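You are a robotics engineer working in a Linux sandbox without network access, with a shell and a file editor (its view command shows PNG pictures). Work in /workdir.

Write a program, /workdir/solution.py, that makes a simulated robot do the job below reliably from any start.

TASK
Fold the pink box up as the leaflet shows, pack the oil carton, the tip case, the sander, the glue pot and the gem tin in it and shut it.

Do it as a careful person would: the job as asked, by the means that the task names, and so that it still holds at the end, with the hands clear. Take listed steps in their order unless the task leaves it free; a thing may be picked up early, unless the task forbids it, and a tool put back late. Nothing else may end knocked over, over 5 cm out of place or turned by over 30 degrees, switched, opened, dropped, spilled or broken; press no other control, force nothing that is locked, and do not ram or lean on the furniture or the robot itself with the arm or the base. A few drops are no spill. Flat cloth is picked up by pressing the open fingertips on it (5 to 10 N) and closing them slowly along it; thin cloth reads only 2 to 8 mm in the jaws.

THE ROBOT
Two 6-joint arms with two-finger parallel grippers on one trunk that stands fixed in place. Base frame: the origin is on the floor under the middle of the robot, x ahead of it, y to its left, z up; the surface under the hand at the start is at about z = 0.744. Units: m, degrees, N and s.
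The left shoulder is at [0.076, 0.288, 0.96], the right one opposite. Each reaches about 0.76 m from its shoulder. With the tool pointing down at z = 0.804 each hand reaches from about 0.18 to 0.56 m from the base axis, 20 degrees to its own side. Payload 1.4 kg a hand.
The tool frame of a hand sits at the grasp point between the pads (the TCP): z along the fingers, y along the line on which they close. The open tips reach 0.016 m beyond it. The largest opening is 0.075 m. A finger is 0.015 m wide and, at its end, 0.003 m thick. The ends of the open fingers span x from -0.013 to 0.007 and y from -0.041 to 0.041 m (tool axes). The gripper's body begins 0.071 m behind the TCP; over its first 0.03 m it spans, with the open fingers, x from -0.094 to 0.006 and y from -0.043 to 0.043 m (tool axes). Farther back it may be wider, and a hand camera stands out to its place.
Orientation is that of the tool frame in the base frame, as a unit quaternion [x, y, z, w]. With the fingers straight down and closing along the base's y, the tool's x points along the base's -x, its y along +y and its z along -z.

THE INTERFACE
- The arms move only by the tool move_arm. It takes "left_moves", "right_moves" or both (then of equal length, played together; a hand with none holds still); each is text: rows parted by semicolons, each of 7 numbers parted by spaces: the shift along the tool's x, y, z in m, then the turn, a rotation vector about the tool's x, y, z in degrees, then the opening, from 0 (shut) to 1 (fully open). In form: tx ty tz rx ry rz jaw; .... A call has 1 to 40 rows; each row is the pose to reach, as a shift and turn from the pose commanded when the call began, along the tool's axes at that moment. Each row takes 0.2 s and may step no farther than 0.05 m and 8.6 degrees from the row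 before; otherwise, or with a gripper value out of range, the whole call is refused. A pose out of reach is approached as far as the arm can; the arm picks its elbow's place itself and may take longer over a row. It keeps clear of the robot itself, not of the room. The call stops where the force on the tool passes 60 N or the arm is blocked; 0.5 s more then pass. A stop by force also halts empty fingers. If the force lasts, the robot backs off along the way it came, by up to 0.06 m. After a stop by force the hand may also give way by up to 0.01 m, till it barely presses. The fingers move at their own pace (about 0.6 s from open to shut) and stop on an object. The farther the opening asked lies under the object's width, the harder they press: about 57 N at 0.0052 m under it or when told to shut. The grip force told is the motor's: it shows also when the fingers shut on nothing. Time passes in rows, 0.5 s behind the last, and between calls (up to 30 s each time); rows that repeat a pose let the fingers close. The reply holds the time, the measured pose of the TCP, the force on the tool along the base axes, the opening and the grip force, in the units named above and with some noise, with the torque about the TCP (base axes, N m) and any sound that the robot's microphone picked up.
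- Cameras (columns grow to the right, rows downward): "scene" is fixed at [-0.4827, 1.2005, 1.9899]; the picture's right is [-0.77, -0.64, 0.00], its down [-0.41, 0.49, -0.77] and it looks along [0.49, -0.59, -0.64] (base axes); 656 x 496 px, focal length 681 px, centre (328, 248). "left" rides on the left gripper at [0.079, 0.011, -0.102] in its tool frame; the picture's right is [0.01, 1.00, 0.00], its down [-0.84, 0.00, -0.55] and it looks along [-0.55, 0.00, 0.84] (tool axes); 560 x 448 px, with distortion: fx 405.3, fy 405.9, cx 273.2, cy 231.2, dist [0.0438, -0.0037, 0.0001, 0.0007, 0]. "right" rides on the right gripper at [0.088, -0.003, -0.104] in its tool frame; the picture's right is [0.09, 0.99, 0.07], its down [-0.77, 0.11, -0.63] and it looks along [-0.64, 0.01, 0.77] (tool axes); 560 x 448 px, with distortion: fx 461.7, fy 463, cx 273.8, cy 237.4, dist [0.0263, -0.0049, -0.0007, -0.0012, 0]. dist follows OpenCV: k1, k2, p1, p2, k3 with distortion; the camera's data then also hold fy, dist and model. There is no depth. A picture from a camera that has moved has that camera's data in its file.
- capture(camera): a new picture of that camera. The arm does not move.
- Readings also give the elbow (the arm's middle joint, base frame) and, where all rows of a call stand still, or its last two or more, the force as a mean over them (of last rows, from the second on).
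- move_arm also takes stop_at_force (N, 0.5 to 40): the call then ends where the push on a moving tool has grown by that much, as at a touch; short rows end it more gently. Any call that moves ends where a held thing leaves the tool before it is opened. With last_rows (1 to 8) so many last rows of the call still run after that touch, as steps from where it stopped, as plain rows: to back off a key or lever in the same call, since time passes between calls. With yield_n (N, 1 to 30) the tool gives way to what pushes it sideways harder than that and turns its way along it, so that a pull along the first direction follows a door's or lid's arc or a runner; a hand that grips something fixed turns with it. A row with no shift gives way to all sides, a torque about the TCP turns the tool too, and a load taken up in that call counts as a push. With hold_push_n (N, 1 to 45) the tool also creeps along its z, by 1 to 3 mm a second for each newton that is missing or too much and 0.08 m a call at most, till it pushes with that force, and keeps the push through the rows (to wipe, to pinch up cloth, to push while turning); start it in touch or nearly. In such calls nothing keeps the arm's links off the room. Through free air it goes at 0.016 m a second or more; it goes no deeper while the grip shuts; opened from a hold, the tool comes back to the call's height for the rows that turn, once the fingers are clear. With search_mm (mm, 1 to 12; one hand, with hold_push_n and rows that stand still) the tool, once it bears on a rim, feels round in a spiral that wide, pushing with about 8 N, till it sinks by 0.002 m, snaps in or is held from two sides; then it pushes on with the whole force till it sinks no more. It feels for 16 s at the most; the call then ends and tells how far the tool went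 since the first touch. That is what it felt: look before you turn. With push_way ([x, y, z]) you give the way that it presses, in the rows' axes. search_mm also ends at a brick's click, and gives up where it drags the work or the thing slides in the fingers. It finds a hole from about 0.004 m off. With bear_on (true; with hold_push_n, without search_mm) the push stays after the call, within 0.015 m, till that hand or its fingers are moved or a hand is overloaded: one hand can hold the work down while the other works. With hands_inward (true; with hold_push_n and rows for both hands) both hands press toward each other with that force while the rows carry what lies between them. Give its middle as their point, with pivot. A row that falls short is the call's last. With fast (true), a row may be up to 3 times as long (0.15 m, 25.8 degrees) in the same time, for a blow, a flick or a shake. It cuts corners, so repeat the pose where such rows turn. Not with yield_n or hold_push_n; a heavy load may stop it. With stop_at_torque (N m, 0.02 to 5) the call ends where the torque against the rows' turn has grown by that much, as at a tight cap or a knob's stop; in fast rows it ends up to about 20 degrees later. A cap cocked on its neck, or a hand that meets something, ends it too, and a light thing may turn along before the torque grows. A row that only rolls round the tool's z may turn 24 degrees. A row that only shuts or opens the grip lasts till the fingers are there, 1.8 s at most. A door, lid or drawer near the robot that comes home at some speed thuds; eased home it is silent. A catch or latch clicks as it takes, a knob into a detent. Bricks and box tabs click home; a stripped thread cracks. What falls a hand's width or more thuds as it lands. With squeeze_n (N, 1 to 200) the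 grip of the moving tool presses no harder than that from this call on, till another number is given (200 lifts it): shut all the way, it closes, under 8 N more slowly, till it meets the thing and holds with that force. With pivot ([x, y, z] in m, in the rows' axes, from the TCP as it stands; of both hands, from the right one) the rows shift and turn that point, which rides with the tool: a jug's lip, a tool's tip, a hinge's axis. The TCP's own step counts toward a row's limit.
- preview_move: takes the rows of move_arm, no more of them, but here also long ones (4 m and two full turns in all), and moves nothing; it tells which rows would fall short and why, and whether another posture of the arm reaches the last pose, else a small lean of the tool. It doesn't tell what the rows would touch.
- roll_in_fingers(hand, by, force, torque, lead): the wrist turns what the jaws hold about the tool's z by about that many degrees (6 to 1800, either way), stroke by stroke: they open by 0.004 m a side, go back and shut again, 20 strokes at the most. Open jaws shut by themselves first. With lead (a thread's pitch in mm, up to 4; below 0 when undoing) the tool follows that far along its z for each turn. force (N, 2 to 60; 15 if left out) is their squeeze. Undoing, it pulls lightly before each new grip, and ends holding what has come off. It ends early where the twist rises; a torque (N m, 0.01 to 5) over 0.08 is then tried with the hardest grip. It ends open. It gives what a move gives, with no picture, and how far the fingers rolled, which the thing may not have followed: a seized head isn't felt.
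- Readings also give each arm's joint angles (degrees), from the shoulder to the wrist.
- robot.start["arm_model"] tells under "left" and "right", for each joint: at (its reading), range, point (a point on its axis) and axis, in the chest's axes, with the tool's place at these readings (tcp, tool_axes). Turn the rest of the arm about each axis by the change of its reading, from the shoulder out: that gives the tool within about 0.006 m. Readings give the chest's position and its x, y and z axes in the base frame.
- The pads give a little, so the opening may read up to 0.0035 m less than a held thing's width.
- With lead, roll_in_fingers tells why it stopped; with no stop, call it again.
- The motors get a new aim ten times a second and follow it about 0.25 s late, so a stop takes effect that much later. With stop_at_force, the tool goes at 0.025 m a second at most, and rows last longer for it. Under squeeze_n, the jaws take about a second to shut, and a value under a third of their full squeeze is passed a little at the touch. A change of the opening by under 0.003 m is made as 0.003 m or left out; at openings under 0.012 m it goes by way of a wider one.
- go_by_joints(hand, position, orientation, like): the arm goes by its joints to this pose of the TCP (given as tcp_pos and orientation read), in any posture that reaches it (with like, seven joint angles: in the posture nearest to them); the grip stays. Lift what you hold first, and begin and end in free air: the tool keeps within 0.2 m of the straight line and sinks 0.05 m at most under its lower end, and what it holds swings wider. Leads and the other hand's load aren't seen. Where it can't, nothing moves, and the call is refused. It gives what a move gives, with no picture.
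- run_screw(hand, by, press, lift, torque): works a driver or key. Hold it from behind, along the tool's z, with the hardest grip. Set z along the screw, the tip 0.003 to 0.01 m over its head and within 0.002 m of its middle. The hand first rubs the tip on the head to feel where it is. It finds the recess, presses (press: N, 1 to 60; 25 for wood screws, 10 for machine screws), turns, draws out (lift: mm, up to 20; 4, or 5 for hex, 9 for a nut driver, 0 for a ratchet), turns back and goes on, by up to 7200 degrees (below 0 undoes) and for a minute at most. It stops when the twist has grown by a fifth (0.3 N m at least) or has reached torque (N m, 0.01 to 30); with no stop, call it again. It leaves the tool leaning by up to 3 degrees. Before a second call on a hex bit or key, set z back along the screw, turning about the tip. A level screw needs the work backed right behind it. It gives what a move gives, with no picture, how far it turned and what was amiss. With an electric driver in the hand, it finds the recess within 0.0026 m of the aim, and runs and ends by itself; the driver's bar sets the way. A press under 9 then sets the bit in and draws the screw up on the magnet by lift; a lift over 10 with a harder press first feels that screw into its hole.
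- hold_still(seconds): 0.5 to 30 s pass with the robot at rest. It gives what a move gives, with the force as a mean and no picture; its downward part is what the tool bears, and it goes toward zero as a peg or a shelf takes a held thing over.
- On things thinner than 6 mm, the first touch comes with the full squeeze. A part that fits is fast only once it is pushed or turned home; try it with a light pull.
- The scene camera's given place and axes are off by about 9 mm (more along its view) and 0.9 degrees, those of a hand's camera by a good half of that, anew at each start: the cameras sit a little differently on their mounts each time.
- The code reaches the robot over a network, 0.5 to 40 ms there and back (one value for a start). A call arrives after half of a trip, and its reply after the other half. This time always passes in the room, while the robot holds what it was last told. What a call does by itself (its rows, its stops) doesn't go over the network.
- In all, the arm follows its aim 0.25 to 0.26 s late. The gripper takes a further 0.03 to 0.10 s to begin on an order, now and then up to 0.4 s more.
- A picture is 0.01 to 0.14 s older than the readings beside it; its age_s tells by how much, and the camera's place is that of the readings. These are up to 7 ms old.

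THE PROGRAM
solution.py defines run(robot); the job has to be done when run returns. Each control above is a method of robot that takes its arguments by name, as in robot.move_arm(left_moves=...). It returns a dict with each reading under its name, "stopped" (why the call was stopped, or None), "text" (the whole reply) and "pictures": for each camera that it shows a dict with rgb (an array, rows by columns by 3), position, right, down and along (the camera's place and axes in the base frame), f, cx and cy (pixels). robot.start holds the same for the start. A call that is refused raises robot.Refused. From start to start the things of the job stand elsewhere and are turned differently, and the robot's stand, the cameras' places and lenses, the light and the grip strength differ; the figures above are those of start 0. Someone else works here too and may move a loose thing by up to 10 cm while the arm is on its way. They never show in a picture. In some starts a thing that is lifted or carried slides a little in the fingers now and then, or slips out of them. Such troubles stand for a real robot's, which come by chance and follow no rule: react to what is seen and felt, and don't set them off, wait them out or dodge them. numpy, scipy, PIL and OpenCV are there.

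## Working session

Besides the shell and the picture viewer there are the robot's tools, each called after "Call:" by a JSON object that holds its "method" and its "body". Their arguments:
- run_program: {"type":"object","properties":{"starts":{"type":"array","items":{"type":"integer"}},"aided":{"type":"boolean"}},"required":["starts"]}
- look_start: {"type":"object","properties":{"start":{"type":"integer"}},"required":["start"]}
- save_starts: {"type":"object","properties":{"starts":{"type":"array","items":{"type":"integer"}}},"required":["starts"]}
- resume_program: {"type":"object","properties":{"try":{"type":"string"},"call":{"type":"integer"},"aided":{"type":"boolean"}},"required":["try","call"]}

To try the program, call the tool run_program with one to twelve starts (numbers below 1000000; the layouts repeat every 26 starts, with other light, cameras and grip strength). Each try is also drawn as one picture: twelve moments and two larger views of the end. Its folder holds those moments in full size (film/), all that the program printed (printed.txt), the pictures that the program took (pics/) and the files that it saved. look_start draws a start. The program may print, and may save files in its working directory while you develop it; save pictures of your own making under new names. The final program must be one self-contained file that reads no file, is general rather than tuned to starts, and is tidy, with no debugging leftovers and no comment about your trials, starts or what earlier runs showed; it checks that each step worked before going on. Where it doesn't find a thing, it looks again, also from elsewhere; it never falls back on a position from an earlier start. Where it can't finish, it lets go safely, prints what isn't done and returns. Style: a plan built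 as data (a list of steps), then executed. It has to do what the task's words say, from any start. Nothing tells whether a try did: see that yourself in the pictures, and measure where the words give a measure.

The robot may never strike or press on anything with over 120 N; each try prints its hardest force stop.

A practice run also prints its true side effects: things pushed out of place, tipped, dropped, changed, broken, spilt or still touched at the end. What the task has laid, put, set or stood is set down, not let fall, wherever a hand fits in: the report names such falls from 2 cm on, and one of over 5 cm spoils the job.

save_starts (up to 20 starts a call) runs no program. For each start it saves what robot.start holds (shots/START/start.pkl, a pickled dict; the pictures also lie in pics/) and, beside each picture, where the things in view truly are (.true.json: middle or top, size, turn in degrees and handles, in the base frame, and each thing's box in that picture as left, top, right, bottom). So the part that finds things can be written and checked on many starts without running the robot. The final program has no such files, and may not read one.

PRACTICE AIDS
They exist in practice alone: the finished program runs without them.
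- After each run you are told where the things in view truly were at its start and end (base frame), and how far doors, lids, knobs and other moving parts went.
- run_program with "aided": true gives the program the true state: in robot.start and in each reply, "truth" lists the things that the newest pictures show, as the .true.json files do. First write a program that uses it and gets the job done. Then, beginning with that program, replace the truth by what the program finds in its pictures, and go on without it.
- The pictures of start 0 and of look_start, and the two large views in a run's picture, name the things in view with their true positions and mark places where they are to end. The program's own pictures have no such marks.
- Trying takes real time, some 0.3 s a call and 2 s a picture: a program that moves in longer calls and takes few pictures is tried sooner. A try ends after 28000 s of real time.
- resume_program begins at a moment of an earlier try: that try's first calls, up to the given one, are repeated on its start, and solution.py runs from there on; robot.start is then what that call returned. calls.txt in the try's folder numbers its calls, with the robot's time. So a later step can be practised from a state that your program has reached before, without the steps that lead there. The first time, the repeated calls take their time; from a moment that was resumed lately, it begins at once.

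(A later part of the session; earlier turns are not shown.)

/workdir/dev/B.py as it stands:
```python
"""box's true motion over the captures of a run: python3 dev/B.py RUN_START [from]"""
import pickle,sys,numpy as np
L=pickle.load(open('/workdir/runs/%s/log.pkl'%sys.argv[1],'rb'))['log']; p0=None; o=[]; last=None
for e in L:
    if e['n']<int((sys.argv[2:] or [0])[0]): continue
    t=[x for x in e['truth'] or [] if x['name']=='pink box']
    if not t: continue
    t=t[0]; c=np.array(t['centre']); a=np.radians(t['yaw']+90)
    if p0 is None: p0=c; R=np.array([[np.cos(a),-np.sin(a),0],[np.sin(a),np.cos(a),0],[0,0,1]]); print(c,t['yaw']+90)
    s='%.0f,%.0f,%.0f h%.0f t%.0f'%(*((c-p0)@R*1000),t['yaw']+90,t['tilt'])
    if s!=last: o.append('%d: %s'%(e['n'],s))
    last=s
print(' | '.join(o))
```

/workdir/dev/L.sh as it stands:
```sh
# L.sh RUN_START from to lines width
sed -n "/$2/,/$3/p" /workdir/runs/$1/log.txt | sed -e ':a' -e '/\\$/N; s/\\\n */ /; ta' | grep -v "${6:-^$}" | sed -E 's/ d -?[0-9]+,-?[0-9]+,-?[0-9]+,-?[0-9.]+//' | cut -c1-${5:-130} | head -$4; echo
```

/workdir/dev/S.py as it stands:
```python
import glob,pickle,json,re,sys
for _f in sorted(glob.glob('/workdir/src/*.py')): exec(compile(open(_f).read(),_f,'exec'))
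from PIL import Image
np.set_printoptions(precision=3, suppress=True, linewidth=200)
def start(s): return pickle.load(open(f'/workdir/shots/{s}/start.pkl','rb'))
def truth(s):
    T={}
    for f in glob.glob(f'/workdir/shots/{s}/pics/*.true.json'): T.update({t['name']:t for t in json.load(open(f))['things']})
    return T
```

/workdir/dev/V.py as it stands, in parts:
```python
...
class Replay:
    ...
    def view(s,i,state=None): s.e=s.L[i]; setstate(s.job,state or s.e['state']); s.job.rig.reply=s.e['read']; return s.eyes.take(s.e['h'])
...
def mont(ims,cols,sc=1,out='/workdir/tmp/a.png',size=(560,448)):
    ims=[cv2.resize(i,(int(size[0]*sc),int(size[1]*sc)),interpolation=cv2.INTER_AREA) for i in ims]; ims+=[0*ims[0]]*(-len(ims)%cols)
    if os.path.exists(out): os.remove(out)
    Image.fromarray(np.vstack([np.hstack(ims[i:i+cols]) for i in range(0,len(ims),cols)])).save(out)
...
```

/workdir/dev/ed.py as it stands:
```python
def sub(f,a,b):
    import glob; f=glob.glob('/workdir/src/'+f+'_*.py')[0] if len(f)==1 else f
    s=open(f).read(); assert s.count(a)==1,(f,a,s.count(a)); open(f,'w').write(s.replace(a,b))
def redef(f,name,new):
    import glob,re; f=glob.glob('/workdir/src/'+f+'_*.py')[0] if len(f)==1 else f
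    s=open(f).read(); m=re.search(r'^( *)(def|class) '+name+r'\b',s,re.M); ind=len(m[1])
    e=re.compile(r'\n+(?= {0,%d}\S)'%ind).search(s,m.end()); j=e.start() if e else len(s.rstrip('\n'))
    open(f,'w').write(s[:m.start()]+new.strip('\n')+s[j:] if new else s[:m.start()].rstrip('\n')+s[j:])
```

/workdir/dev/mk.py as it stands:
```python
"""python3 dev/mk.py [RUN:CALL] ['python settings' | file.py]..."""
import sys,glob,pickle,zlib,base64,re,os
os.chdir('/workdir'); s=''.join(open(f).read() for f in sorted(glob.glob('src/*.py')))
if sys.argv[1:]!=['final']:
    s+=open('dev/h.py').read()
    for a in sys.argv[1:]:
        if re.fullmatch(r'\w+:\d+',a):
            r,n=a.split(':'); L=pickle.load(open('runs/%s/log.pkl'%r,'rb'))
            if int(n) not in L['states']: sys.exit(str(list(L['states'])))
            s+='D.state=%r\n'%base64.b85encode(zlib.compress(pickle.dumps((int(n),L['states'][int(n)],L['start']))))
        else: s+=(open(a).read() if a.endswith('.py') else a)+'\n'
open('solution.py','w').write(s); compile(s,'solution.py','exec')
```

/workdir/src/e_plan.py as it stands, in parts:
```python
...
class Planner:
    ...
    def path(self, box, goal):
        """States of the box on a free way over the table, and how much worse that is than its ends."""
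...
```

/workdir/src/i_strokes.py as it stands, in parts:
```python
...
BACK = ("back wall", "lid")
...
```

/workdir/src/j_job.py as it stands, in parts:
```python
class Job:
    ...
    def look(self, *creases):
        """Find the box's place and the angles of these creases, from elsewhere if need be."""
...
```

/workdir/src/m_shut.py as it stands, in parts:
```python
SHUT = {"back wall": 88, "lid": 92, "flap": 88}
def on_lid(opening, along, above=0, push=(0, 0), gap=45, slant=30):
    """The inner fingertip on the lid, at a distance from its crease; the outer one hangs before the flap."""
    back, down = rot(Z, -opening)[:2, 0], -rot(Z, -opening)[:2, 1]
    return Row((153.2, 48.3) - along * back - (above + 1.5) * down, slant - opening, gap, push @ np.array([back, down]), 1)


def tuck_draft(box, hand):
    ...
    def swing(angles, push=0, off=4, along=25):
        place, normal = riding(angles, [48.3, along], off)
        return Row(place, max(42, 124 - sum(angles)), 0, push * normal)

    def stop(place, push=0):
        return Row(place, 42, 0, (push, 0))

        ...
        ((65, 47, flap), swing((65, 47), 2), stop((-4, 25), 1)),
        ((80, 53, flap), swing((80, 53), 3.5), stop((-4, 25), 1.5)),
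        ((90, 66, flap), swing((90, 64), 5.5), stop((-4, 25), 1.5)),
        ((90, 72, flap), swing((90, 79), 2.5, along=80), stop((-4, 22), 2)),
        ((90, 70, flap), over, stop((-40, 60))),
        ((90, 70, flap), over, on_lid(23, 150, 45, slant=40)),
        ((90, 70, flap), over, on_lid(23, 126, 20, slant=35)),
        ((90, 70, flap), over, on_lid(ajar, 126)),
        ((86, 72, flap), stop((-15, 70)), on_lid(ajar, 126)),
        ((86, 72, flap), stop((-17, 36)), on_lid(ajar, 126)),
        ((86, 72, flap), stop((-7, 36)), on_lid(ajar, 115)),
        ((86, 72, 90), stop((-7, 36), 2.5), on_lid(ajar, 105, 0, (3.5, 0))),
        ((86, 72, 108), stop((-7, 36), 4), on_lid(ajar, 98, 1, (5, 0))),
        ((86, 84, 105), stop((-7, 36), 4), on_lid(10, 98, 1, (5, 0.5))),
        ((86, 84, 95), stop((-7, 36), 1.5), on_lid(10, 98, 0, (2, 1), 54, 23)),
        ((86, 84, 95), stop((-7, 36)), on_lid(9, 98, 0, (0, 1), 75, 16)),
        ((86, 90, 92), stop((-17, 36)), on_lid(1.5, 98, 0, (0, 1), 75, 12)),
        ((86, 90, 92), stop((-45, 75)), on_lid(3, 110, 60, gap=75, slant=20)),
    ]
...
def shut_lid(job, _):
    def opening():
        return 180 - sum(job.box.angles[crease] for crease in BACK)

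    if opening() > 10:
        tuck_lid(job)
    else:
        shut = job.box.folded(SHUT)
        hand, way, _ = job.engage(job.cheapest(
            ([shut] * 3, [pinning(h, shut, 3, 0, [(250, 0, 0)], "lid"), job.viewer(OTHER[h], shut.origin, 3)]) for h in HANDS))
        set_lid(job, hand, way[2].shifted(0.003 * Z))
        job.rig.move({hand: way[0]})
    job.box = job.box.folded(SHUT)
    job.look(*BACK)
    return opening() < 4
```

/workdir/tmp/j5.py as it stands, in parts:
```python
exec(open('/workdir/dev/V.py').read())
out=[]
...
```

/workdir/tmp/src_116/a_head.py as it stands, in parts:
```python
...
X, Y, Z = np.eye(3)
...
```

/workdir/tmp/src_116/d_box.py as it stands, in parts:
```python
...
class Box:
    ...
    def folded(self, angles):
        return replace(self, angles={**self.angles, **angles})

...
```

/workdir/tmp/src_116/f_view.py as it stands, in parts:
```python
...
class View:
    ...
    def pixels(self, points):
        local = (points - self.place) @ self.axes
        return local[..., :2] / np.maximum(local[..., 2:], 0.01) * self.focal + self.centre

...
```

```bash
cd /workdir && cat src/g_eyes.py
```

```text
def screws(axes, points):
    """Motions that turn about these axes, as shift of the origin and turn."""
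    return np.c_[np.cross(points, axes), axes]


class Eyes:
    """Takes pictures and fits the box to them. Each fit also improves what is known of the cameras.

    A camera's errors: six joint offsets (rad), shift (m) and turn (rad) on its mount, shift of
    the arm's foot, and the width (pixels) by which pink bleeds over an edge."""

    CAMERAS = (*HANDS, "scene")
    ENOUGH = 0.45  # share of the edges that a good fit explains
    HAND_ERRORS = np.r_[0.015, 0.02, 0.02, 0.035, 0.035, 0.035, [0.004] * 3, [0.006] * 3, [0.004] * 3, 0.5]
    SCENE_ERRORS = np.r_[[0.001] * 6, [0.008] * 3, [0.01] * 3, [0.001] * 3, 0.5]
    JITTER = np.r_[0.0015, 0.002, 0.002, 0.004, 0.004, 0.004, [0.0003] * 3, [0.0005] * 6, 0.3]  # anew in each picture

    def __init__(self, rig):
        self.rig, self.mount = rig, {}
        for camera in self.CAMERAS:
            picture = rig.robot.start["pictures"][camera]
            place, axes = rig.reading(camera) if camera in HANDS else (np.zeros(3), np.eye(3))
            lens = unrotvec(rotvec(np.array([picture["right"], picture["down"], picture["along"]]).T))
            self.mount[camera] = (picture["position"] - place) @ axes, axes.T @ lens
        self.known = np.r_[np.zeros(48), TABLE]  # the cameras' errors, then the table's height
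        self.weights = np.diag(np.r_[self.HAND_ERRORS, self.HAND_ERRORS, self.SCENE_ERRORS, 0.008] ** -2)
        self.level = {}  # for each camera, the pinkness that parts card from table

    def errors(self, camera):
        return slice(16 * self.CAMERAS.index(camera), 16 * self.CAMERAS.index(camera) + 16)

    def seat(self, view, errors):
        """Give a view the pose that these errors mean; return the motion that each of them makes."""
        place, axes, joints = np.zeros(3), np.eye(3), np.zeros((6, 6))
        if view.camera in HANDS:
            arm, q = self.rig.arm[view.camera], view.q + np.degrees(errors[:6])
            (place, axes), joints = arm.forward(q), screws(*arm.hinges(q))
            place = place - arm.shift
        shift, turn = self.mount[view.camera]
        view.place, view.axes = place + errors[12:15] + axes @ (shift + errors[6:9]), axes @ unrotvec(errors[9:12]) @ turn
        return np.vstack([joints, np.c_[axes.T, np.zeros((3, 3))], screws(axes.T, view.place), np.eye(3, 6)])

    def take(self, camera):
        rig = self.rig
        picture = rig.robot.capture(camera=camera)["pictures"][camera]
        view = View(camera, picture, rig.joints(camera) if camera in HANDS else None)
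        self.seat(view, self.known[self.errors(camera)])
        for h in HANDS:
            view.hide(rig.arm[h].balls(rig.joints(h) + rig.offset[h], rig.gap(h) / OPENING))
        self.tint(view)
        return view

    def tint(self, view):
        """Mark a view's pixels from 1 for card to -1 for anything else."""
        level = self.level.get(view.camera)
        if level is None:
            x, y = grid(np.arange(0.3, 0.8, 0.01), np.arange(-0.4, 0.5, 0.01))
            pixels = view.pixels(np.c_[x, y, np.full(len(x), self.known[-1])])
            values = view.sample(view.pink, pixels)[view.sample(view.free, pixels) > 0]
            level = np.percentile(values, 20) + 0.05 if len(values) else 0.06
        view.card = np.clip((view.pink - level) / 0.06, -1, 1).astype(np.float32)

    def see_fingertips(self, hand, views):
        """Correct a camera's seat by where its pictures show the tips of the open fingers."""
        view, mount = copy(views[0]), slice(self.errors(hand).start + 6, self.errors(hand).start + 12)
        brightest = np.exp(np.max([v.logs.mean(2) for v in views], 0))

        def expected(errors, z=0.016):
            view.place, view.axes = self.mount[hand][0] + errors[:3], unrotvec(errors[3:]) @ self.mount[hand][1]
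            return view.pixels(np.array([[0.0055, side * 0.0397, z] for side in (1, -1)]))

        seen, span = [], np.arange(-40, 40, 0.5)
        for at, root in zip(expected(self.known[mount]), expected(self.known[mount], 0)):
            window = at + span[:, None, None] * unit(at - root) + span[:, None] * (unit(at - root) @ [[0, 1], [-1, 0]])
            shades = view.sample(brightest, window, 1)
            parts = cv2.connectedComponents(np.uint8(shades < np.percentile(shades, [1, 70]).mean()))[1]
            finger = parts == np.bincount(parts[0], parts[0] > 0).argmax()
            top = np.flatnonzero(finger.sum(1) > 2).max(initial=0)
            if not (6 < top < len(span) - 3 and 0 < finger[top - 6].sum() < 36):
                return
            seen += list(window[top, round(np.flatnonzero(finger[top - 6]).mean())])
        rows = np.zeros((4, len(self.known)))
        rows[:, mount] = approx_fprime(self.known[mount], lambda errors: expected(errors).ravel(), 1e-5)
        self.weights += rows.T @ rows
        self.known += np.linalg.solve(self.weights, rows.T @ (seen - expected(self.known[mount]).ravel()))

    def learn_levels(self, views, box, ranks=(25, 70)):
        """Part card from table halfway between these percentiles of the pinkness on the box and around it."""
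        for camera in {view.camera for view in views}:
            inside, outside = [], []
            for view in (view for view in views if view.camera == camera):
                near = cv2.blur((view.render(box) > 0).astype(np.float32), (9, 9))
                around = cv2.dilate(near, np.ones((25, 25))) > 0.01
                inside += list(view.pink[(near > 0.99) & (view.free > 0)][::7])
                outside += list(view.pink[around & (near < 0.01) & (view.free > 0)][::3])
            if min(len(inside), len(outside)) > 200:
                self.level[camera] = 0.55 * np.percentile(inside, ranks[0]) + 0.45 * np.percentile(outside, ranks[1])
        for view in views:
            self.tint(view)

    @staticmethod
    def likeliest(views, boxes):
        """The box that agrees best with the views; without good reason, the creases stay as in the first."""
        return max(boxes, key=lambda box: sum(view.agreement(box) for view in views)
                   - sum(abs(box.angles[name] - boxes[0].angles[name]) for name in PANELS) / 2)

    def scan(self, views, box, *names):
        tries = [box.folded(dict(zip(names, angles))) for angles in zip(*grid(*[range(-45, 110, 5 * len(names))] * len(names)))]
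        return self.likeliest(views, [box] + [b for b in tries if b.possible(names)])

    def relocate(self, views, box):
        """Roughly where a box has got to that was moved far."""
        shifts = np.arange(-0.12, 0.13, 0.03)
        return self.likeliest(views, [box.nudged(by, ()) for by in zip(*grid(shifts, shifts, range(-60, 61, 15)))])

    def search(self, views, box, names):
        """Move the box and the named creases until it agrees best with the views."""
        steps = np.diag([0.002, 0.002, 1] + [2] * len(names))
        pairs = [steps[3 + k] - steps[3 + names.index(PANELS[name].parent)]
                 for k, name in enumerate(names) if PANELS[name].parent in names]
        if names == FRONT:
            box = self.scan(views, box, *names)
        for size in (8, 4, 2, 1):
            for name in names if size > 2 else ():
                box = self.scan(views, box, name)
            for _ in range(4):
                before = box
                for step in (*steps, *pairs):
                    tries = [box.nudged(sign * size * step, names) for sign in (1, -1)]
                    box = self.likeliest(views, [box] + [b for b in tries if b.possible(names)])
                if box is before:
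                    break
        return box

    def fit(self, views, box, names=(), reaches=(10, 6, 4, 3), shown=()):
        """Lay the box's edges on those in the views. Returns it and the share of edge points that fit.

        If it is roughly known where each view shows the box, the first round goes by that."""
        start = np.r_[self.known, np.zeros(3 + len(names) + 16 * len(views))]
        prior = block_diag(self.weights, np.diag(np.r_[0.02, 0.02, 5.0, [6] * len(names), np.tile(self.JITTER, len(views))] ** -2))
        state, own = start.copy(), 52 + len(names)

        def current():
            return replace(box, origin=np.r_[box.origin[:2], state[48] + CARD / 2]).nudged(state[49:own], names)

        for reach in reaches:
            now, rows, misses = current(), [np.zeros((0, len(state)))], [np.zeros(0)]
            creases = {n: screws([now.frame(n)[0] @ PANELS[n].hinge], now.place(n, PANELS[n].crease))[0] for n in names}
            for k, view in enumerate(views):
                lasting, passing = self.errors(view.camera), slice(own + 16 * k, own + 16 * k + 16)
                errors = state[lasting] + state[passing]
                motions = np.zeros((len(state), 7))
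                motions[lasting] = motions[passing] = block_diag(-self.seat(view, errors), 1)
                motions[48:51, :3] = Z, X, Y
                motions[51, :6] = np.radians(screws([Z], now.origin))
                for name, flat, normals in view.edges(now):
                    for i, crease in enumerate(names):
                        motions[52 + i, :6] = np.radians(creases[crease]) * (crease in lineage(name))
                    points = now.place(name, flat)
                    at = view.pixels(points)
                    slope = ((view.pixels(points[:, None] + 1e-4 * np.eye(3)) - at[:, None]) * normals[:, None]).sum(2) / 1e-4
                    rows.append(np.c_[slope, np.cross(points, slope), np.ones(len(at))] @ motions.T)
                    misses.append(((view.pixels(shown[k].place(name, flat)) - at) * normals).sum(1) if shown
                                  else view.nearest_edge(at + errors[15] * normals, normals, reach))
            rows, misses, shown = np.vstack(rows), np.concatenate(misses), ()
            count, rows, misses = len(rows), rows[np.isfinite(misses)], misses[np.isfinite(misses)]
            step = np.zeros(len(state))
            for scale in (reach, reach / 2, reach / 3, reach / 4):
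                trust = 3 / reach ** 2 / (1 + ((misses - rows @ step) / scale) ** 2)
                weights = prior + rows.T @ (trust[:, None] * rows)
                step = np.linalg.solve(weights, rows.T @ (trust * misses) + prior @ (start - state))
            state += step
        share = (np.abs(misses - rows @ step) < 1.5).sum() / max(count, 40)
        if share > self.ENOUGH:
            self.known, self.weights = state[:49], np.linalg.inv(np.linalg.inv(weights)[:49, :49])
            for h in HANDS:
                errors = self.known[self.errors(h)]
                self.rig.offset[h], self.rig.arm[h].shift = np.degrees(errors[:6]), errors[12:15]
        return current(), share
```

```bash
cd /workdir && bash dev/L.sh 123_start42 '== front wall' '== end' 50 190 '\.stand'; bash dev/L.sh 123_start39 '== left side' '== end' 50 170 '\.stand'
```

```text
== front wall #302 t455 cpu58
 > front_draft #302
  glance v118 0.87 (459,182,-9) RS=88/91 RFE=89/92
  look v121 0.87 (455,169,-9) RS=84/85 RFE=91/92 FW=42/42 WT=3/1
 > front_draft #319
  glance v124 0.91 (455,169,-10) LS=90/90
  off right -5,11,16
    settle 0,0,0 e -3,-0,-6  look v127 0.82 (468,162,-14) LS=75/72 LFE=91/99 RFE=91/85 LBE=88/92 FW=49/50 WT=43/17 IW=101/2
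 > front_draft #401
  glance v130 0.73 (471,161,-13) LS=80/89 LFE=94/99 LBE=93/92 FW=45/50
  off right -1,5,20
    settle -4,4,0 e 1,-1,47  !! 442 stopped in row 6 (right hand): the held thing left the tool; the commanded pose is now the measured one
  look v133 0.73 (503,158,-13) LS=81/79 RS=75/77 LFE=97/99 RFE=91/92 FW=19/14 WT=24/53 IW=108/2
 > front_draft #458
  glance v136 0.68 (510,157,-12) LS=80/90 LFE=93/99 LBE=96/91 FW=13/8 WT=24/46
    settle 0,0,0 e -4,1,-6  look v139 0.84 (511,142,-22) LS=71/70 LFE=99/99 RFE=84/84 LBE=92/91 FW=19/18 WT=-0/43 IW=47/-0
 > front_draft #518
  glance v142 0.85 (512,143,-22) LS=80/90 LFE=94/99 FW=22/18 IW=41/-0
  off right 5,7,10
    settle 0,0,0 e -2,-0,-6  look v145 0.84 (510,142,-22) LS=79/78 RS=79/82 LFE=97/99 RFE=77/78 FW=12/12 WT=40/70 IW=32/-1
 > front_draft #584
  glance v148 0.73 (510,145,-22) LS=86/90 IW=29/-1
  !! 635 stopped in row 3 (right hand): the held thing left the tool; the commanded pose is now the measured one
  !! 638 right hand out of reach, approached as far as the arm can: row 1 (row 1: the arm would meet the other arm; sho
front wall: a pose was out of reach
  look v151 0.86 (520,141,-19) RFE=69/84 FW=25/26 WT=91/70 IW=88/-1
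 > front_draft #651
  shift to 400,180 10
  look v154 0.86 (399,180,10) LS=87/86 LFE=101/99 FW=20/26
  glance v157 0.94 (399,180,10) LS=90/90 LFE=98/99 RFE=82/84 FW=23/26 WT=96/70 IW=94/-1
  !! 693 stopped in row 10 (right hand): the held thing left the tool; the commanded pose is now the measured one
  off right 1,5,21
    settle 7,-0,0 e -3,0,44  look v160 0.35 (394,186,12) LS=87/87 RS=84/85 RFE=82/92 FW=57/3 WT=102/66 IW=105/1
  look v163 0.81 (438,196,11) RFE=92/92 FW=3/3 WT=-7/66 IW=83/1
 > front_draft #724
front wall: the hands find no room
  look v166 0.86 (438,196,11) LFE=95/97 FW=8/3 WT=19/66 IW=46/1
GAVE UP front wall
== end #741 t1079 cpu124

== left side and right side #41 t28 cpu8
 > catch_draft #42
  glance v28 0.80 (432,226,78) 
  glance v31 0.65 (449,223,75) LS=19/44
  glance v34 0.65 (450,226,73) LS=14/36
  glance v37 0.64 (451,229,70) LS=24/51
  look v40 0.86 (450,229,70) LS=52/51
 > sweep_side #69
  glance v43 0.73 (451,230,70) 
  look v46 0.93 (452,230,70) LS=85/85 LFE=-8/-9 LBE=-8/-9
 > catch_draft #91
  shift to 400,180 -20
  look v49 0.86 (402,179,-20) 
  glance v52 0.89 (402,180,-20) 
  glance v55 0.86 (402,179,-20) RS=32/32
  look v58 0.89 (401,178,-20) 
 > sweep_side #123
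  glance v61 0.92 (401,179,-20) 
  look v64 0.93 (402,179,-20) RS=84/84 RFE=-5/-5 RBE=-6/-5
== right front ear #144 t193 cpu31
 > roll_tab #144
  glance v67 0.94 (401,180,-20) 
  look v70 0.92 (402,179,-20) RFE=38/38
 > fold_ear #162
  glance v73 0.88 (401,180,-20) 
    gap 16.6
  look v76 0.92 (402,179,-20) RS=95/95 RFE=94/94
 > fold_ear #179
  glance v79 0.87 (402,180,-20) RFE=97/94
    gap 17.5
  look v82 0.92 (403,179,-20) RFE=94/94
 > fold_ear #195
  glance v85 0.84 (402,180,-19) 
    gap 17.3
  look v88 0.91 (403,178,-19) 
 > fold_ear #211
  glance v91 0.87 (403,179,-19) 
    gap 17.0
  look v94 0.91 (404,178,-19) 
 > fold_ear #228
  glance v97 0.85 (403,178,-19) 
    gap 16.6
  look v100 0.91 (404,177,-18) 
 > fold_ear #245
  glance v103 0.88 (404,177,-18) 
    gap 17.8
  look v106 0.91 (404,177,-18) 
 > fold_ear #262
  glance v109 0.84 (404,178,-18) 
    gap 18.0
```

```bash
cd /workdir && python3 - <<'E'
import sys; sys.path.insert(0,'dev')
from ed import *
sub('m',"""        ((86, 72, flap), stop((-15, 70)), on_lid(ajar, 126)),
        ((86, 72, flap), stop((-17, 36)), on_lid(ajar, 126)),
""","""        ((86, 72, flap), swing((90, 76), off=30, along=65), on_lid(ajar, 126)),
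        ((86, 72, flap), stop((-28, 80)), on_lid(ajar, 126)),
        ((86, 72, flap), stop((-32, 36)), on_lid(ajar, 126)),
        ((86, 72, flap), stop((-7, 36)), on_lid(ajar, 126)),
""")
sub('m',"""    job.box = job.box.folded(SHUT)
    job.look(*BACK)
""","""    job.box = job.box.folded(SHUT)
    job.look(*BACK)
    if opening() > 25:
        job.box = job.box.folded({"back wall": 50, "lid": 50, "flap": 55})
        job.look(*BACK, "flap")
""")
E
python3 dev/mk.py 123_start33:756 'D.tries=2' | tail -1
```

```text
(no output)
```

Call:
{"method": "resume_program", "body": {"try": "123_start33", "call": 756, "aided": true}}

```text
start 33: the program ran to its end; ended at 1431 s after 68 calls; force stops 0; side effects: none; picture: runs/125_start33/film.png
truly, at the start (base frame, m): pink box middle [0.393, 0.118, 0.743], turned -94.0 degrees; oil carton middle [0.419, -0.286, 0.761], turned 7.0 degrees; pink box inside top [0.395, 0.118, 0.745], turned -94.0 degrees; tip case middle [0.385, -0.242, 0.76], turned 12.0 degrees; sander middle [0.383, -0.169, 0.76], turned -157.0 degrees; glue pot middle [0.345, -0.136, 0.76], turned 142.0 degrees; gem tin middle [0.349, -0.086, 0.76], turned -23.0 degrees; kit goods board middle [0.37, -0.194, 0.746], turned -163.0 degrees; pink box right front ear middle [0.282, 0.005, 0.743], turned to -0.0 degrees (shut 90.0, open 0.0); pink box wall top middle [0.265, 0.127, 0.743], turned to -0.0 degrees (shut 90.0, open 0.0); pink box front wall middle [0.293, 0.125, 0.743], turned to -0.0 degrees (shut 90.0, open 0.0); pink box inner wall middle [0.238, 0.129, 0.743], turned to -0.0 degrees (shut 90.0, open 0.0); pink box right side middle [0.384, -0.002, 0.743], turned to 0.0 degrees (shut 90.0, open 0.0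); pink box right back ear middle [0.484, -0.01, 0.743], turned to 0.0 degrees (shut 90.0, open 0.0); pink box left front ear middle [0.3, 0.246, 0.743], turned to -0.0 degrees (shut 90.0, open 0.0); pink box back wall middle [0.494, 0.11, 0.743], turned to -0.0 degrees (shut 90.0, open 0.0)
truly, at the end (base frame, m): pink box middle [0.339, 0.055, 0.743], turned -18.0 degrees; pink box lid flap middle [0.319, -0.006, 0.795], turned to 91.5 degrees (shut 90.0, open 0.0); pink box lid middle [0.342, 0.063, 0.803], turned to 84.2 degrees (shut 90.0, open 0.0); pink box wall top middle [0.317, -0.015, 0.792], turned to 79.8 degrees (shut 90.0, open 0.0); pink box left lid wing middle [0.254, 0.086, 0.785], turned to 94.2 degrees (shut 90.0, open 0.0); pink box inner wall middle [0.318, -0.011, 0.769], turned to 99.6 degrees (shut 90.0, open 0.0); pink box left front ear middle [0.252, 0.006, 0.768], turned to 89.6 degrees (shut 90.0, open 0.0); pink box front wall middle [0.316, -0.018, 0.767], turned to 89.5 degrees (shut 90.0, open 0.0); pink box left back ear middle [0.296, 0.147, 0.768], turned to 89.3 degrees (shut 90.0, open 0.0); pink box left side middle [0.247, 0.085, 0.767], turned to 89.1 degrees (shut 90.0, open 0.0); pink box back wall middle [0.364, 0.129, 0.767], turned to 86.6 degrees (shut 90.0, open 0.0); pink box right lid wing middle [0.427, 0.03, 0.785], turned to 93.4 degrees (shut 90.0, open 0.0); pink box right side middle [0.431, 0.025, 0.767], turned to 90.2 degrees (shut 90.0, open 0.0); kit goods board middle [0.37, -0.193, 0.746], turned -163.0 degrees
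truly, parts that move: pink box right front ear turns from 90 (shut) to 0 (open) degrees: -0 at the start, -0 to -0 on the way, -0 at the end; pink box wall top turns from 90 (shut) to 0 (open) degrees: -0 at the start, -0 to 79.8 on the way, 79.8 at the end; pink box front wall turns from 90 (shut) to 0 (open) degrees: -0 at the start, -0 to 89.5 on the way, 89.5 at the end; pink box inner wall turns from 90 (shut) to 0 (open) degrees: -0 at the start, -0 to 100.1 on the way, 99.6 at the end; pink box right side turns from 90 (shut) to 0 (open) degrees: 0 at the start, 0 to 90.3 on the way, 90.2 at the end; pink box right back ear turns from 90 (shut) to 0 (open) degrees: 0 at the start, 0 to 92 on the way, 89.4 at the end; pink box left front ear turns from 90 (shut) to 0 (open) degrees: -0 at the start, -0 to 89.6 on the way, 89.6 at the end; pink box back wall turns from 90 (shut) to 0 (open) degrees: -0 at the start, -0 to 90.7 on the way, 86.6 at the end
```

```bash
cd /workdir && cut -c1-150 runs/125_start33/log.txt | head; python3 dev/mk.py 123_start42:319 'D.tries=1;D.verbose=("front_draft",);D.snap=("scene",)' | tail -1
```

```text
== lid #756 t1147 cpu1
 > tuck_draft #756
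  .stand right -,0.6 rej0 1s
  look v3 0.91 (353,77,70) d 5,-3,-2,-1.7 LS=90/89 RS=90/90 LFE=90/90 RFE=90/? LBE=98/89 RBE=91/? FW=90/90 WT=90/79 IW=90/100 BW=86/86 LID=84/83 LW=10
 > tuck_draft #788
  .stand right -,0.1 rej0 0s
  look v6 0.92 (343,53,70) d 4,-2,-2,-1.6 
GAVE UP lid
== end #824 t1431 cpu4
```

Call:
{"method": "resume_program", "body": {"try": "123_start42", "call": 319, "aided": true}}

```text
start 42: the program ran to its end; ended at 588 s after 150 calls; force stops 0; side effects: none; picture: runs/126_start42/film.png
truly, at the start (base frame, m): pink box middle [0.443, 0.248, 0.735], turned -100.0 degrees; oil carton middle [0.475, 0.006, 0.753], turned 3.0 degrees; pink box inside top [0.445, 0.248, 0.737], turned -100.0 degrees; tip case middle [0.451, -0.056, 0.75], turned 158.0 degrees; sander middle [0.409, -0.113, 0.752], turned -175.0 degrees; glue pot middle [0.366, -0.218, 0.751], turned -100.0 degrees; gem tin middle [0.434, -0.16, 0.752], turned 41.0 degrees; pink box right front ear middle [0.321, 0.147, 0.735], turned to -0.0 degrees (shut 90.0, open 0.0); pink box right side middle [0.422, 0.129, 0.735], turned to 0.0 degrees (shut 90.0, open 0.0); pink box front wall middle [0.344, 0.266, 0.735], turned to -0.0 degrees (shut 90.0, open 0.0); pink box wall top middle [0.317, 0.27, 0.735], turned to -0.0 degrees (shut 90.0, open 0.0); pink box inner wall middle [0.29, 0.275, 0.735], turned to -0.0 degrees (shut 90.0, open 0.0); pink box right back ear middle [0.521, 0.112, 0.735], turned to 0.0 degrees (shut 90.0, open 0.0); pink box back wall middle [0.542, 0.231, 0.735], turned to -0.0 degrees (shut 90.0, open 0.0); pink box left front ear middle [0.363, 0.384, 0.735], turned to -0.0 degrees (shut 90.0, open 0.0); pink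 box left side middle [0.464, 0.367, 0.735], turned to 0.0 degrees (shut 90.0, open 0.0)
truly, at the end (base frame, m): pink box middle [0.478, 0.155, 0.735], turned -101.0 degrees; oil carton middle [0.475, 0.006, 0.753], turned 3.0 degrees; pink box inside top [0.479, 0.154, 0.737], turned -101.0 degrees; tip case middle [0.451, -0.056, 0.75], turned 158.0 degrees; sander middle [0.409, -0.113, 0.752], turned -175.0 degrees; gem tin middle [0.434, -0.16, 0.752], turned 41.0 degrees; pink box inner wall middle [0.362, 0.178, 0.801], turned to 1.5 degrees (shut 90.0, open 0.0); pink box right front ear middle [0.39, 0.101, 0.762], turned to 85.4 degrees (shut 90.0, open 0.0); pink box wall top middle [0.372, 0.176, 0.776], turned to 16.5 degrees (shut 90.0, open 0.0); pink box left front ear middle [0.421, 0.238, 0.762], turned to 92.0 degrees (shut 90.0, open 0.0); pink box front wall middle [0.388, 0.173, 0.754], turned to 51.0 degrees (shut 90.0, open 0.0); pink box right side middle [0.458, 0.058, 0.759], turned to 84.5 degrees (shut 90.0, open 0.0); pink box left side middle [0.497, 0.252, 0.759], turned to 83.5 degrees (shut 90.0, open 0.0); pink box right back ear middle [0.534, 0.07, 0.762], turned to 92.8 degrees (shut 90.0, open 0.0); kit goods board middle [0.435, -0.109, 0.738], turned -17.0 degrees; pink box left back ear middle [0.563, 0.211, 0.762], turned to 91.7 degrees (shut 90.0, open 0.0)
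truly, parts that move: pink box right front ear turns from 90 (shut) to 0 (open) degrees: -0 at the start, -18 to 172 on the way, 85.4 at the end; pink box right side turns from 90 (shut) to 0 (open) degrees: 0 at the start, 0 to 142.6 on the way, 84.5 at the end; pink box front wall turns from 90 (shut) to 0 (open) degrees: -0 at the start, -1.9 to 91.3 on the way, 51 at the end; pink box wall top turns from 90 (shut) to 0 (open) degrees: -0 at the start, -0 to 32.9 on the way, 16.5 at the end; pink box inner wall turns from 90 (shut) to 0 (open) degrees: -0 at the start, -0.5 to 13.3 on the way, 1.5 at the end; pink box right back ear turns from 90 (shut) to 0 (open) degrees: 0 at the start, -18 to 172 on the way, 92.8 at the end; pink box back wall turns from 90 (shut) to 0 (open) degrees: -0 at the start, -1.1 to 1.8 on the way, -0 at the end; pink box left front ear turns from 90 (shut) to 0 (open) degrees: -0 at the start, -27.9 to 172 on the way, 92 at the end
```

```bash
cd /workdir && cut -c1-150 runs/126_start42/log.txt | sed -E 's/ l -?[0-9]+,.*g[0-9.]+//' | head -80
```

```text
== front wall #319 t486 cpu1
 > front_draft #319
  .stand right 3.0,0.9 rej0 0s
    324 LS=84 LFE=92 RFE=92 LBE=92 RBE=93 FW=42
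    326 
    328 LS=90 RS=85
  glance v6 0.89 (455,170,-10) d -6,3,4,0.3 LS=90/90 RS=85/85 LFE=92/92 RFE=91/92 LBE=92/92 RBE=95/93 FW=42/42 WT=3/1
    333 r -172,-20,98 e-0,1,-2 g0.0 
    335 r -157,-20,43 e0,-2,-2 g0.0 
    337 r -143,-20,58 e2,6,12 g0.0 FW=51
    339 r -143,-20,58 e-5,-9,-5 g0.0 FW=47
    341 r -143,-20,58 e-1,-4,1 g0.0 FW=50
    343 r -143,-20,58 e1,-1,4 g0.0 
    345 r -113,-20,79 e-2,-1,-4 g0.0 FW=67 WT=3
    347 r -113,-20,79 e1,-1,-3 g0.0 
    349 r -95,-20,84 e5,-1,-3 g0.0 FW=80 IW=3
    351 r -95,-20,84 e4,-0,-3 g0.0 
    353 r -80,-20,86 e-4,3,-5 g0.0 FW=85
    355 r -80,-20,86 e0,2,-3 g0.0 FW=88
    357 r -63,-20,83 e-8,3,-2 g0.0 FW=91 WT=8 IW=6
    359 r -63,-20,83 e-7,3,-2 g0.0 
    361 r -63,-20,83 e-5,3,-2 g0.0 LFE=97
    363 r -63,-20,83 e-2,2,-2 g0.0 LFE=106 WT=13 IW=9
    365 r -68,-20,72 e18,3,14 g28.6 LFE=111 WT=31 IW=13
    367 r -68,-20,72 e9,-7,-3 g29.0 LFE=93 WT=14 IW=1
    369 r -68,-20,72 e5,-9,-7 g28.6 
    371 r -68,-20,72 e-0,-6,-6 g28.8 FW=85
    373 r -68,-20,72 e-8,-2,-7 g28.8 FW=75
    375 r -68,-20,72 e-5,-2,-7 g28.8 
    377 r -68,-20,72 e1,1,-3 g28.8 FW=82
    379 r -75,-20,60 e5,9,9 g57.9 FW=67
    381 r -75,-20,60 e-6,-18,-28 g57.6 FW=51
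    383 r -75,-20,60 e3,12,3 g57.9 FW=64
    385 r -75,-20,60 e3,8,0 g57.9 FW=62
    387 r -75,-20,60 e0,-2,-9 g57.6 FW=55
    389 r -75,-20,60 e2,0,-7 g57.9 
    391 r -75,-20,60 e3,3,-2 g57.9 FW=60
    393 r -74,-20,51 e-2,6,4 g64.9 FW=55
    395 r -74,-20,51 e-2,-3,-8 g64.9 
    397 r -74,-20,51 e0,1,-4 g64.9 
    399 r -66,-20,44 e-1,4,1 g57.0 FW=63
    401 r -60,-20,35 e-11,5,7 g44.4 WT=11
    403 r -60,-20,35 e-11,4,6 g44.7 
    405 r -60,-20,35 e-10,3,6 g44.7 
    407 r -60,-20,35 e-9,2,5 g44.9 
    409 r -60,-20,35 e-8,2,5 g45.1 
    411 r -60,-20,35 e-9,1,4 g45.1 
    413 r -60,-20,35 e-8,1,4 g45.1 
    415 r -60,-20,35 e-9,0,3 g45.1 
    417 r -60,-20,35 e-14,-1,-1 g45.1 FW=57 WT=17
    419 r -63,-20,26 e-27,-2,-5 g42.5 FW=36 WT=30 IW=12
    421 r -63,-20,26 e-26,-1,-5 g42.5 
    423 r -63,-20,26 e-26,-0,-5 g42.5 
    425 r -63,-20,26 e-26,-0,-5 g42.5 
    427 r -63,-20,26 e-26,0,-4 g42.5 
    429 r -63,-20,26 e-26,0,-4 g42.5 
    431 r -63,-20,26 e-26,0,-4 g42.5 
    433 r -63,-20,26 e-26,1,-4 g42.5 
    435 r -63,-20,26 e-26,1,-4 g42.5 WT=33
    437 r -68,-20,27 e-17,5,6 g34.3 RFE=85 FW=54 WT=27 IW=7
    439 r -67,-20,20 e-12,7,16 g35.2 FW=63
    441 r -74,-20,19 e-10,7,16 g34.1 FW=59 WT=30
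    443 r -73,-20,21 e-16,7,13 g34.1 FW=52
    445 LS=84 FW=56 WT=24
  !! 446 left hand out of reach, approached as far as the arm can: row 1 (row 1: the arm can't take that pose from this
front wall: a pose was out of reach
    452 FW=53 WT=17 IW=2
    454 
  look v68 0.91 (471,159,-11) d -7,4,4,-0.2 LS=86/84 RFE=86/85 FW=50/51 WT=105/16 IW=87/2
GAVE UP front wall
    465 
    467 
== end #469 t588 cpu5
```

```bash
cd /workdir && cat dev/V.py | head -30; python3 dev/B.py 126_start42; ls runs/126_start42/pics | head -8; ls runs/125_start33/pics runs/125_start33/film
```

```text
exec(open('/workdir/dev/S.py').read()); import time,os
_h=open('/workdir/dev/h.py').read(); exec(_h[_h.index('def S('):_h.index('class Spy')])
class Replay:
    def __init__(s,run):
        run=glob.glob('/workdir/runs/'+run)[0]; P=pickle.load(open(run+'/log.pkl','rb')); s.L,s.start,s.states=P['log'],P['start'],P['states']; s.job=Job(s); s.eyes=s.job.eyes
        s.files={c:sorted((f for f in glob.glob(run+'/pics/*_%s.png'%c) if '/000_' not in f),key=lambda f:int(os.path.basename(f).split('_')[0])) for c in Eyes.CAMERAS}
        for c in Eyes.CAMERAS:
            E=[e for e in s.L if e['h']==c]
            for e,f in zip(E[::-1],s.files[c][::-1]) if len(s.files[c])>=len(E) else zip(E,s.files[c]): e['file']=f
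    def capture(s,camera): return {'pictures':{camera:{**s.e['pic'],'rgb':np.array(Image.open(s.e['file']).convert('RGB'))}}}
    def view(s,i,state=None): s.e=s.L[i]; setstate(s.job,state or s.e['state']); s.job.rig.reply=s.e['read']; return s.eyes.take(s.e['h'])
    def after(s,i): return s.states.get(s.L[i-1]['n']) or (s.L[i]['state'] if i<len(s.L) else s.states[max(s.states)])
    def true(s,i):
        T={}
        for e in s.L[:i]: T.update({tname(t['name']):t for t in e['truth'] or []})
        return T
def overlay(v,box):
    im=v.rgb.copy(); im[v.free==0]=im[v.free==0]//2+np.array([0,40,0],np.uint8)
    for n,flat,nr in v.edges(box):
        at=v.pixels(box.place(n,flat)); m=v.nearest_edge(at,nr,3)
        for a,e in zip(at,m): cv2.circle(im,tuple(np.round(a).astype(int)),1,(0,0,255) if abs(e)<1.6 else (255,255,0),-1)
    return im
def mont(ims,cols,sc=1,out='/workdir/tmp/a.png',size=(560,448)):
    ims=[cv2.resize(i,(int(size[0]*sc),int(size[1]*sc)),interpolation=cv2.INTER_AREA) for i in ims]; ims+=[0*ims[0]]*(-len(ims)%cols)
    if os.path.exists(out): os.remove(out)
    Image.fromarray(np.vstack([np.hstack(ims[i:i+cols]) for i in range(0,len(ims),cols)])).save(out)
if sys.argv[0].endswith('V.py'):   # V.py RUN cols scale idx... (raw pictures; 'oN' = overlay of the three views before N)
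    R=Replay(sys.argv[1]); ims=[]
    for a in sys.argv[4:]:
        if a[0]=='o':
[0.46  0.166 0.735] -10.0
324: 0,0,0 h-10 t0 | 326: 1,1,0 h-10 t0 | 361: 1,0,0 h-10 t0 | 365: 3,1,0 h-9 t0 | 377: 3,1,2 h-9 t1 | 379: 3,1,0 h-9 t0 | 391: 3,1,1 h-9 t0 | 393: 3,1,0 h-9 t0 | 419: 4,-0,0 h-9 t0 | 445: 10,1,4 h-11 t2 | 452: 17,-4,0 h-13 t0 | 454: 20,-8,0 h-11 t0
361_scene.json
361_scene.png
366_scene.json
366_scene.png
368_scene.json
368_scene.png
370_scene.json
370_scene.png
runs/125_start33/film:
00_1147s.png
01_1147s.png
02_1147s.png
03_1208s.png
04_1281s.png
05_1281s.png
06_1288s.png
07_1288s.png
08_1355s.png
09_1425s.png
10_1425s.png
11_1431s.png

runs/125_start33/pics:
815_scene.json
815_scene.png
847_left.json
847_left.png
848_right.json
848_right.png
849_scene.json
849_scene.png
878_left.json
878_left.png
879_right.json
879_right.png
880_scene.json
880_scene.png
```

```bash
cd /workdir && cat > dev/Z.py <<'E'
"""zoomed scene pictures: python3 dev/Z.py RUN cols zoom half call..  (crop about the box)"""
import sys; a=sys.argv[1:]; sys.argv=['x']
exec(open('/workdir/dev/V.py').read())
R=Replay(a[0]); ims=[]; half=int(a[3])
for n in a[4:]:
    i=min((i for i,e in enumerate(R.L) if e['h']=='scene'),key=lambda i:abs(R.L[i]['n']-int(n))); v=R.view(i); c=v.pixels(np.array([R.job.box.origin+[-.04,0,.04]]))[0].astype(int)
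    im=np.ascontiguousarray(v.rgb[max(c[1]-half,0):c[1]+half,max(c[0]-half,0):c[0]+half]); im=cv2.resize(im,None,fx=float(a[2]),fy=float(a[2]),interpolation=cv2.INTER_CUBIC)
    cv2.putText(im,str(R.L[i]['n']),(4,16),0,.55,(255,255,0),2); ims.append(im)
mont(ims,int(a[1]),1,size=ims[0].shape[1::-1])
E
python3 dev/Z.py 126_start42 4 3 55 355 359 363 365 367 373 381 419
```

```text
(no output)
```

View /workdir/tmp/a.png

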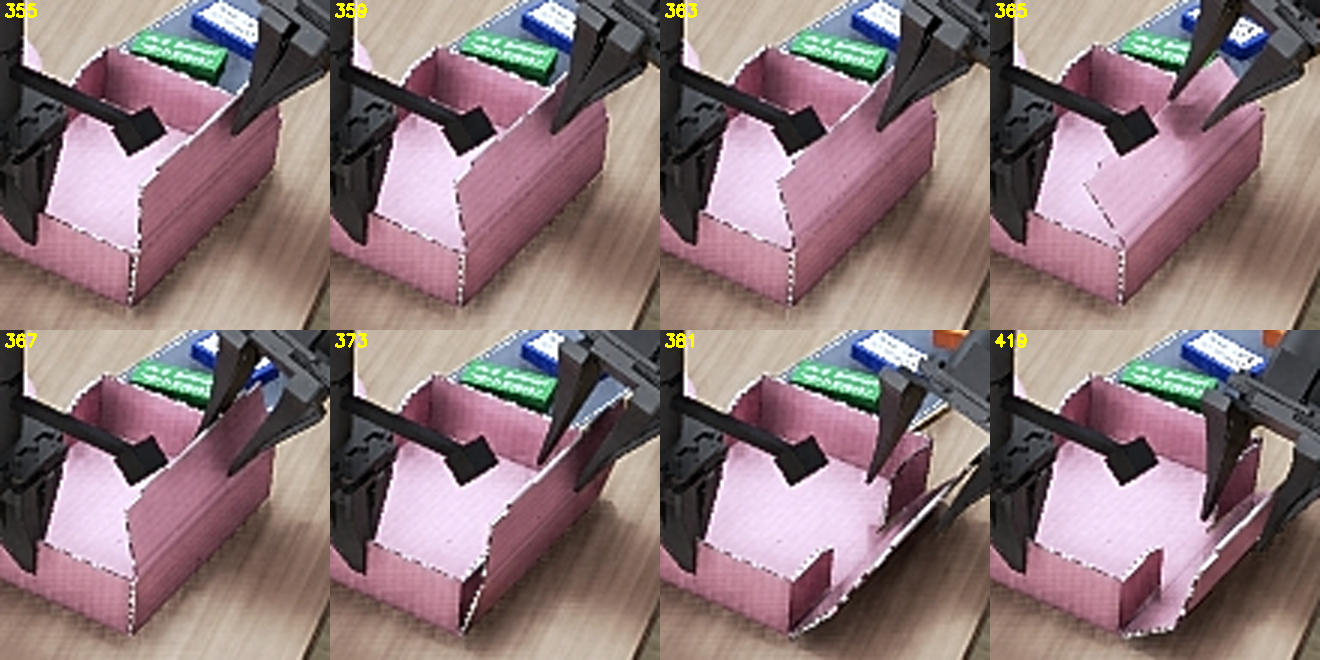

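```bash
cd /workdir && python3 dev/V.py 126_start42 3 0.8 o68; cat src/f_view.py | sed -n '1,107p'; grep -n "def possible" -A14 src/d_box.py
```

```text
def lineage(name):
    return [name, *lineage(PANELS[name].parent)] if name else []


class View:
    """A picture freed of distortion, with its camera's pose and the arm's readings at that moment."""

    def __init__(self, camera, picture, q):
        self.camera, self.q = camera, q
        self.focal = np.array([picture["f"], picture.get("fy", picture["f"])])
        self.centre = np.array([picture["cx"], picture["cy"]])
        matrix = np.vstack([np.c_[np.diag(self.focal), self.centre], Z])
        self.rgb = cv2.undistort(np.asarray(picture["rgb"], np.uint8), matrix, np.array(picture.get("dist", [0.0] * 5)))
        self.logs = np.log(cv2.GaussianBlur(self.rgb.astype(np.float32), (0, 0), 0.8) + 12)
        red, green, blue = self.logs.transpose(2, 0, 1)
        self.pink = np.minimum((red + blue) / 2 - green, 0.7 * (red - green) + 0.02)
        self.free = np.zeros(self.pink.shape, np.uint8)  # 1 where no part of the robot is in the way
        self.free[9:-9, 9:-9] = 1
        self.place = self.axes = self.card = None

    def depths(self, points):
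        return (points - self.place) @ self.axes[:, 2]

    def pixels(self, points):
        local = (points - self.place) @ self.axes
        return local[..., :2] / np.maximum(local[..., 2:], 0.01) * self.focal + self.centre

    def on_level(self, pixels, height):
        """Where the rays of these pixels come to a height."""
        rays = ((pixels - self.centre) / self.focal) @ self.axes[:, :2].T + self.axes[:, 2]
        return self.place + rays * (height - self.place[2]) / np.minimum(rays[..., 2:], -0.01)

    @staticmethod
    def sample(image, pixels, order=0):
        return map_coordinates(image, [pixels[..., 1], pixels[..., 0]], order=order)

    def hide(self, balls):
        """Leave out what an arm covers."""
        depths, middles, radii = self.depths(balls), self.pixels(balls), 1.15 * Arm.RADII + 0.003
        ring = rot(Z, np.arange(0, 360, 30))[:, :2, 0]
        for group in Arm.GROUPS:
            rims = [middles[k] + ring * self.focal * radii[k] / depths[k] for k in group if depths[k] > 1.5 * radii[k]]
            if rims:
                cv2.fillConvexPoly(self.free, cv2.convexHull(np.vstack(rims).astype(np.int32)), 0)

    def face(self, box, name):
        """Offset from a panel's middle plane to the face that this camera sees."""
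        turn, shift = box.frame(name)
        return np.sign((self.place - shift) @ turn[:, 2]) * CARD / 2 * Z

    def render(self, box, shrink=1):
        """Picture of the box: each face bears its panel's number, cut edges and the room 0."""
        def remoteness(name):
            covered = name == "floor" or "front ear" in name and box.angles["inner wall"] > 45
            return covered + np.linalg.norm(box.place(name, PANELS[name].outline.mean(0)) - self.place)

        image = np.zeros(np.array(self.pink.shape) // shrink, np.uint8)
        for name in sorted(PANELS, key=remoteness, reverse=True):
            (turn, shift), face, (ends, out) = box.frame(name), self.face(box, name), CUTS[name]
            ends = ends[(((self.place - shift) @ turn - ends[:, 0]) * out).sum(1) > 0]
            rims = np.concatenate([ends + face, ends[:, ::-1] - face], 1)
            for shapes, number in ((rims, 0), ([PANELS[name].outline + face], list(PANELS).index(name) + 1)):
                corners = (self.pixels(box.place(name, shapes)) + 0.5) / shrink - 0.5
                cv2.fillPoly(image, list((corners * 16).astype(np.int32)), number, shift=4)
        return image

    def from_above(self, image, xs, ys, height):
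        """What a picture shows of a level plane: one row for each x, one column for each y."""
        pixels = self.pixels(np.stack(np.meshgrid(xs, ys, height, indexing="ij"), -1)[:, :, 0]).astype(np.float32)
        return cv2.remap(image, pixels, None, cv2.INTER_LINEAR)

    @cached_property
    def votes(self):
        """At half size: how much each pixel speaks for a face of the box, and for a border of one."""
        contrast = cv2.morphologyEx(self.logs[..., 1], cv2.MORPH_GRADIENT, np.ones((3, 3)))
        return [cv2.resize(image * self.free, None, fx=0.5, fy=0.5, interpolation=cv2.INTER_AREA)
                for image in (self.card, np.minimum(8 * contrast, 2) - 0.6)]

    def agreement(self, box):
        """How pink the picture is on the box's faces, and how rich in contrast along their borders."""
        image, (faces, borders) = self.render(box, 2), self.votes
        outlines = cv2.morphologyEx(image, cv2.MORPH_GRADIENT, cv2.getStructuringElement(cv2.MORPH_CROSS, (3, 3)))
        return faces[image > 0].sum() + borders[outlines > 0].sum()

    def edges(self, box):
        """The box's edge points that should show: panel names, flat coordinates, and normals in the picture."""
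        image, found = self.render(box), []
        for number, (name, panel) in enumerate(PANELS.items(), 1):
            flat, out = panel.border[0] + self.face(box, name), panel.border[1]
            at, beyond, along = self.pixels(box.place(name, [flat, flat + out / 1000, flat + np.cross(out, Z) / 1000]))
            normals = unit(along - at) @ [[0, 1], [-1, 0]]
            normals *= np.sign(((beyond - at) * normals).sum(1, keepdims=True))
            shows = (self.sample(image, at - 2 * normals) == number) & (self.sample(self.free, at) > 0)
            shows &= (self.sample(image, at + 1.5 * normals) == 0) | (self.sample(image, at + 2.5 * normals) == 0)
            found += [(name, flat[shows], normals[shows])] if shows.any() else []
        return found

    def nearest_edge(self, at, normals, reach):
        """How far along each normal (pixels) the pink ends; not a number where it doesn't."""
        steps = np.arange(-reach - 1.5, reach + 1.6, 0.5)
        line = at[:, None] + normals[:, None] * steps[:, None]
        card, free = self.sample(self.card, line, 1), self.sample(self.free, line)
        drop = (card[:, :-6] - card[:, 6:] + card[:, 2:-4] - card[:, 4:-2]) * free[:, :-6] * free[:, 6:]
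        best = np.argmax(drop * np.exp(-0.7 * (steps[3:-3] / reach) ** 2), 1)
        return np.where(drop[np.arange(len(best)), best] > 0.6, steps[3:-3][best], np.nan)
118:    def possible(self, names):
119-        return all((-45 if "ear" in name else -8) < self.angles[name] < (93 if name in ("front wall", *BACK) else 110)
120-                   for name in names)
121-
122-    @property
123-    def standing(self):
124-        return [side for side in HANDS if self.angles[side + " side"] > 60]
125-
126-    def moved(self, x, y, turn):
127-        return replace(self, origin=np.array([x, y, self.origin[2]]), turn=turn)
128-
129-    @cached_property
130-    def rim(self):
131-        """Points along all its edges."""
132-        return np.vstack([self.place(name, panel.border[0][::3]) for name, panel in PANELS.items()])
```

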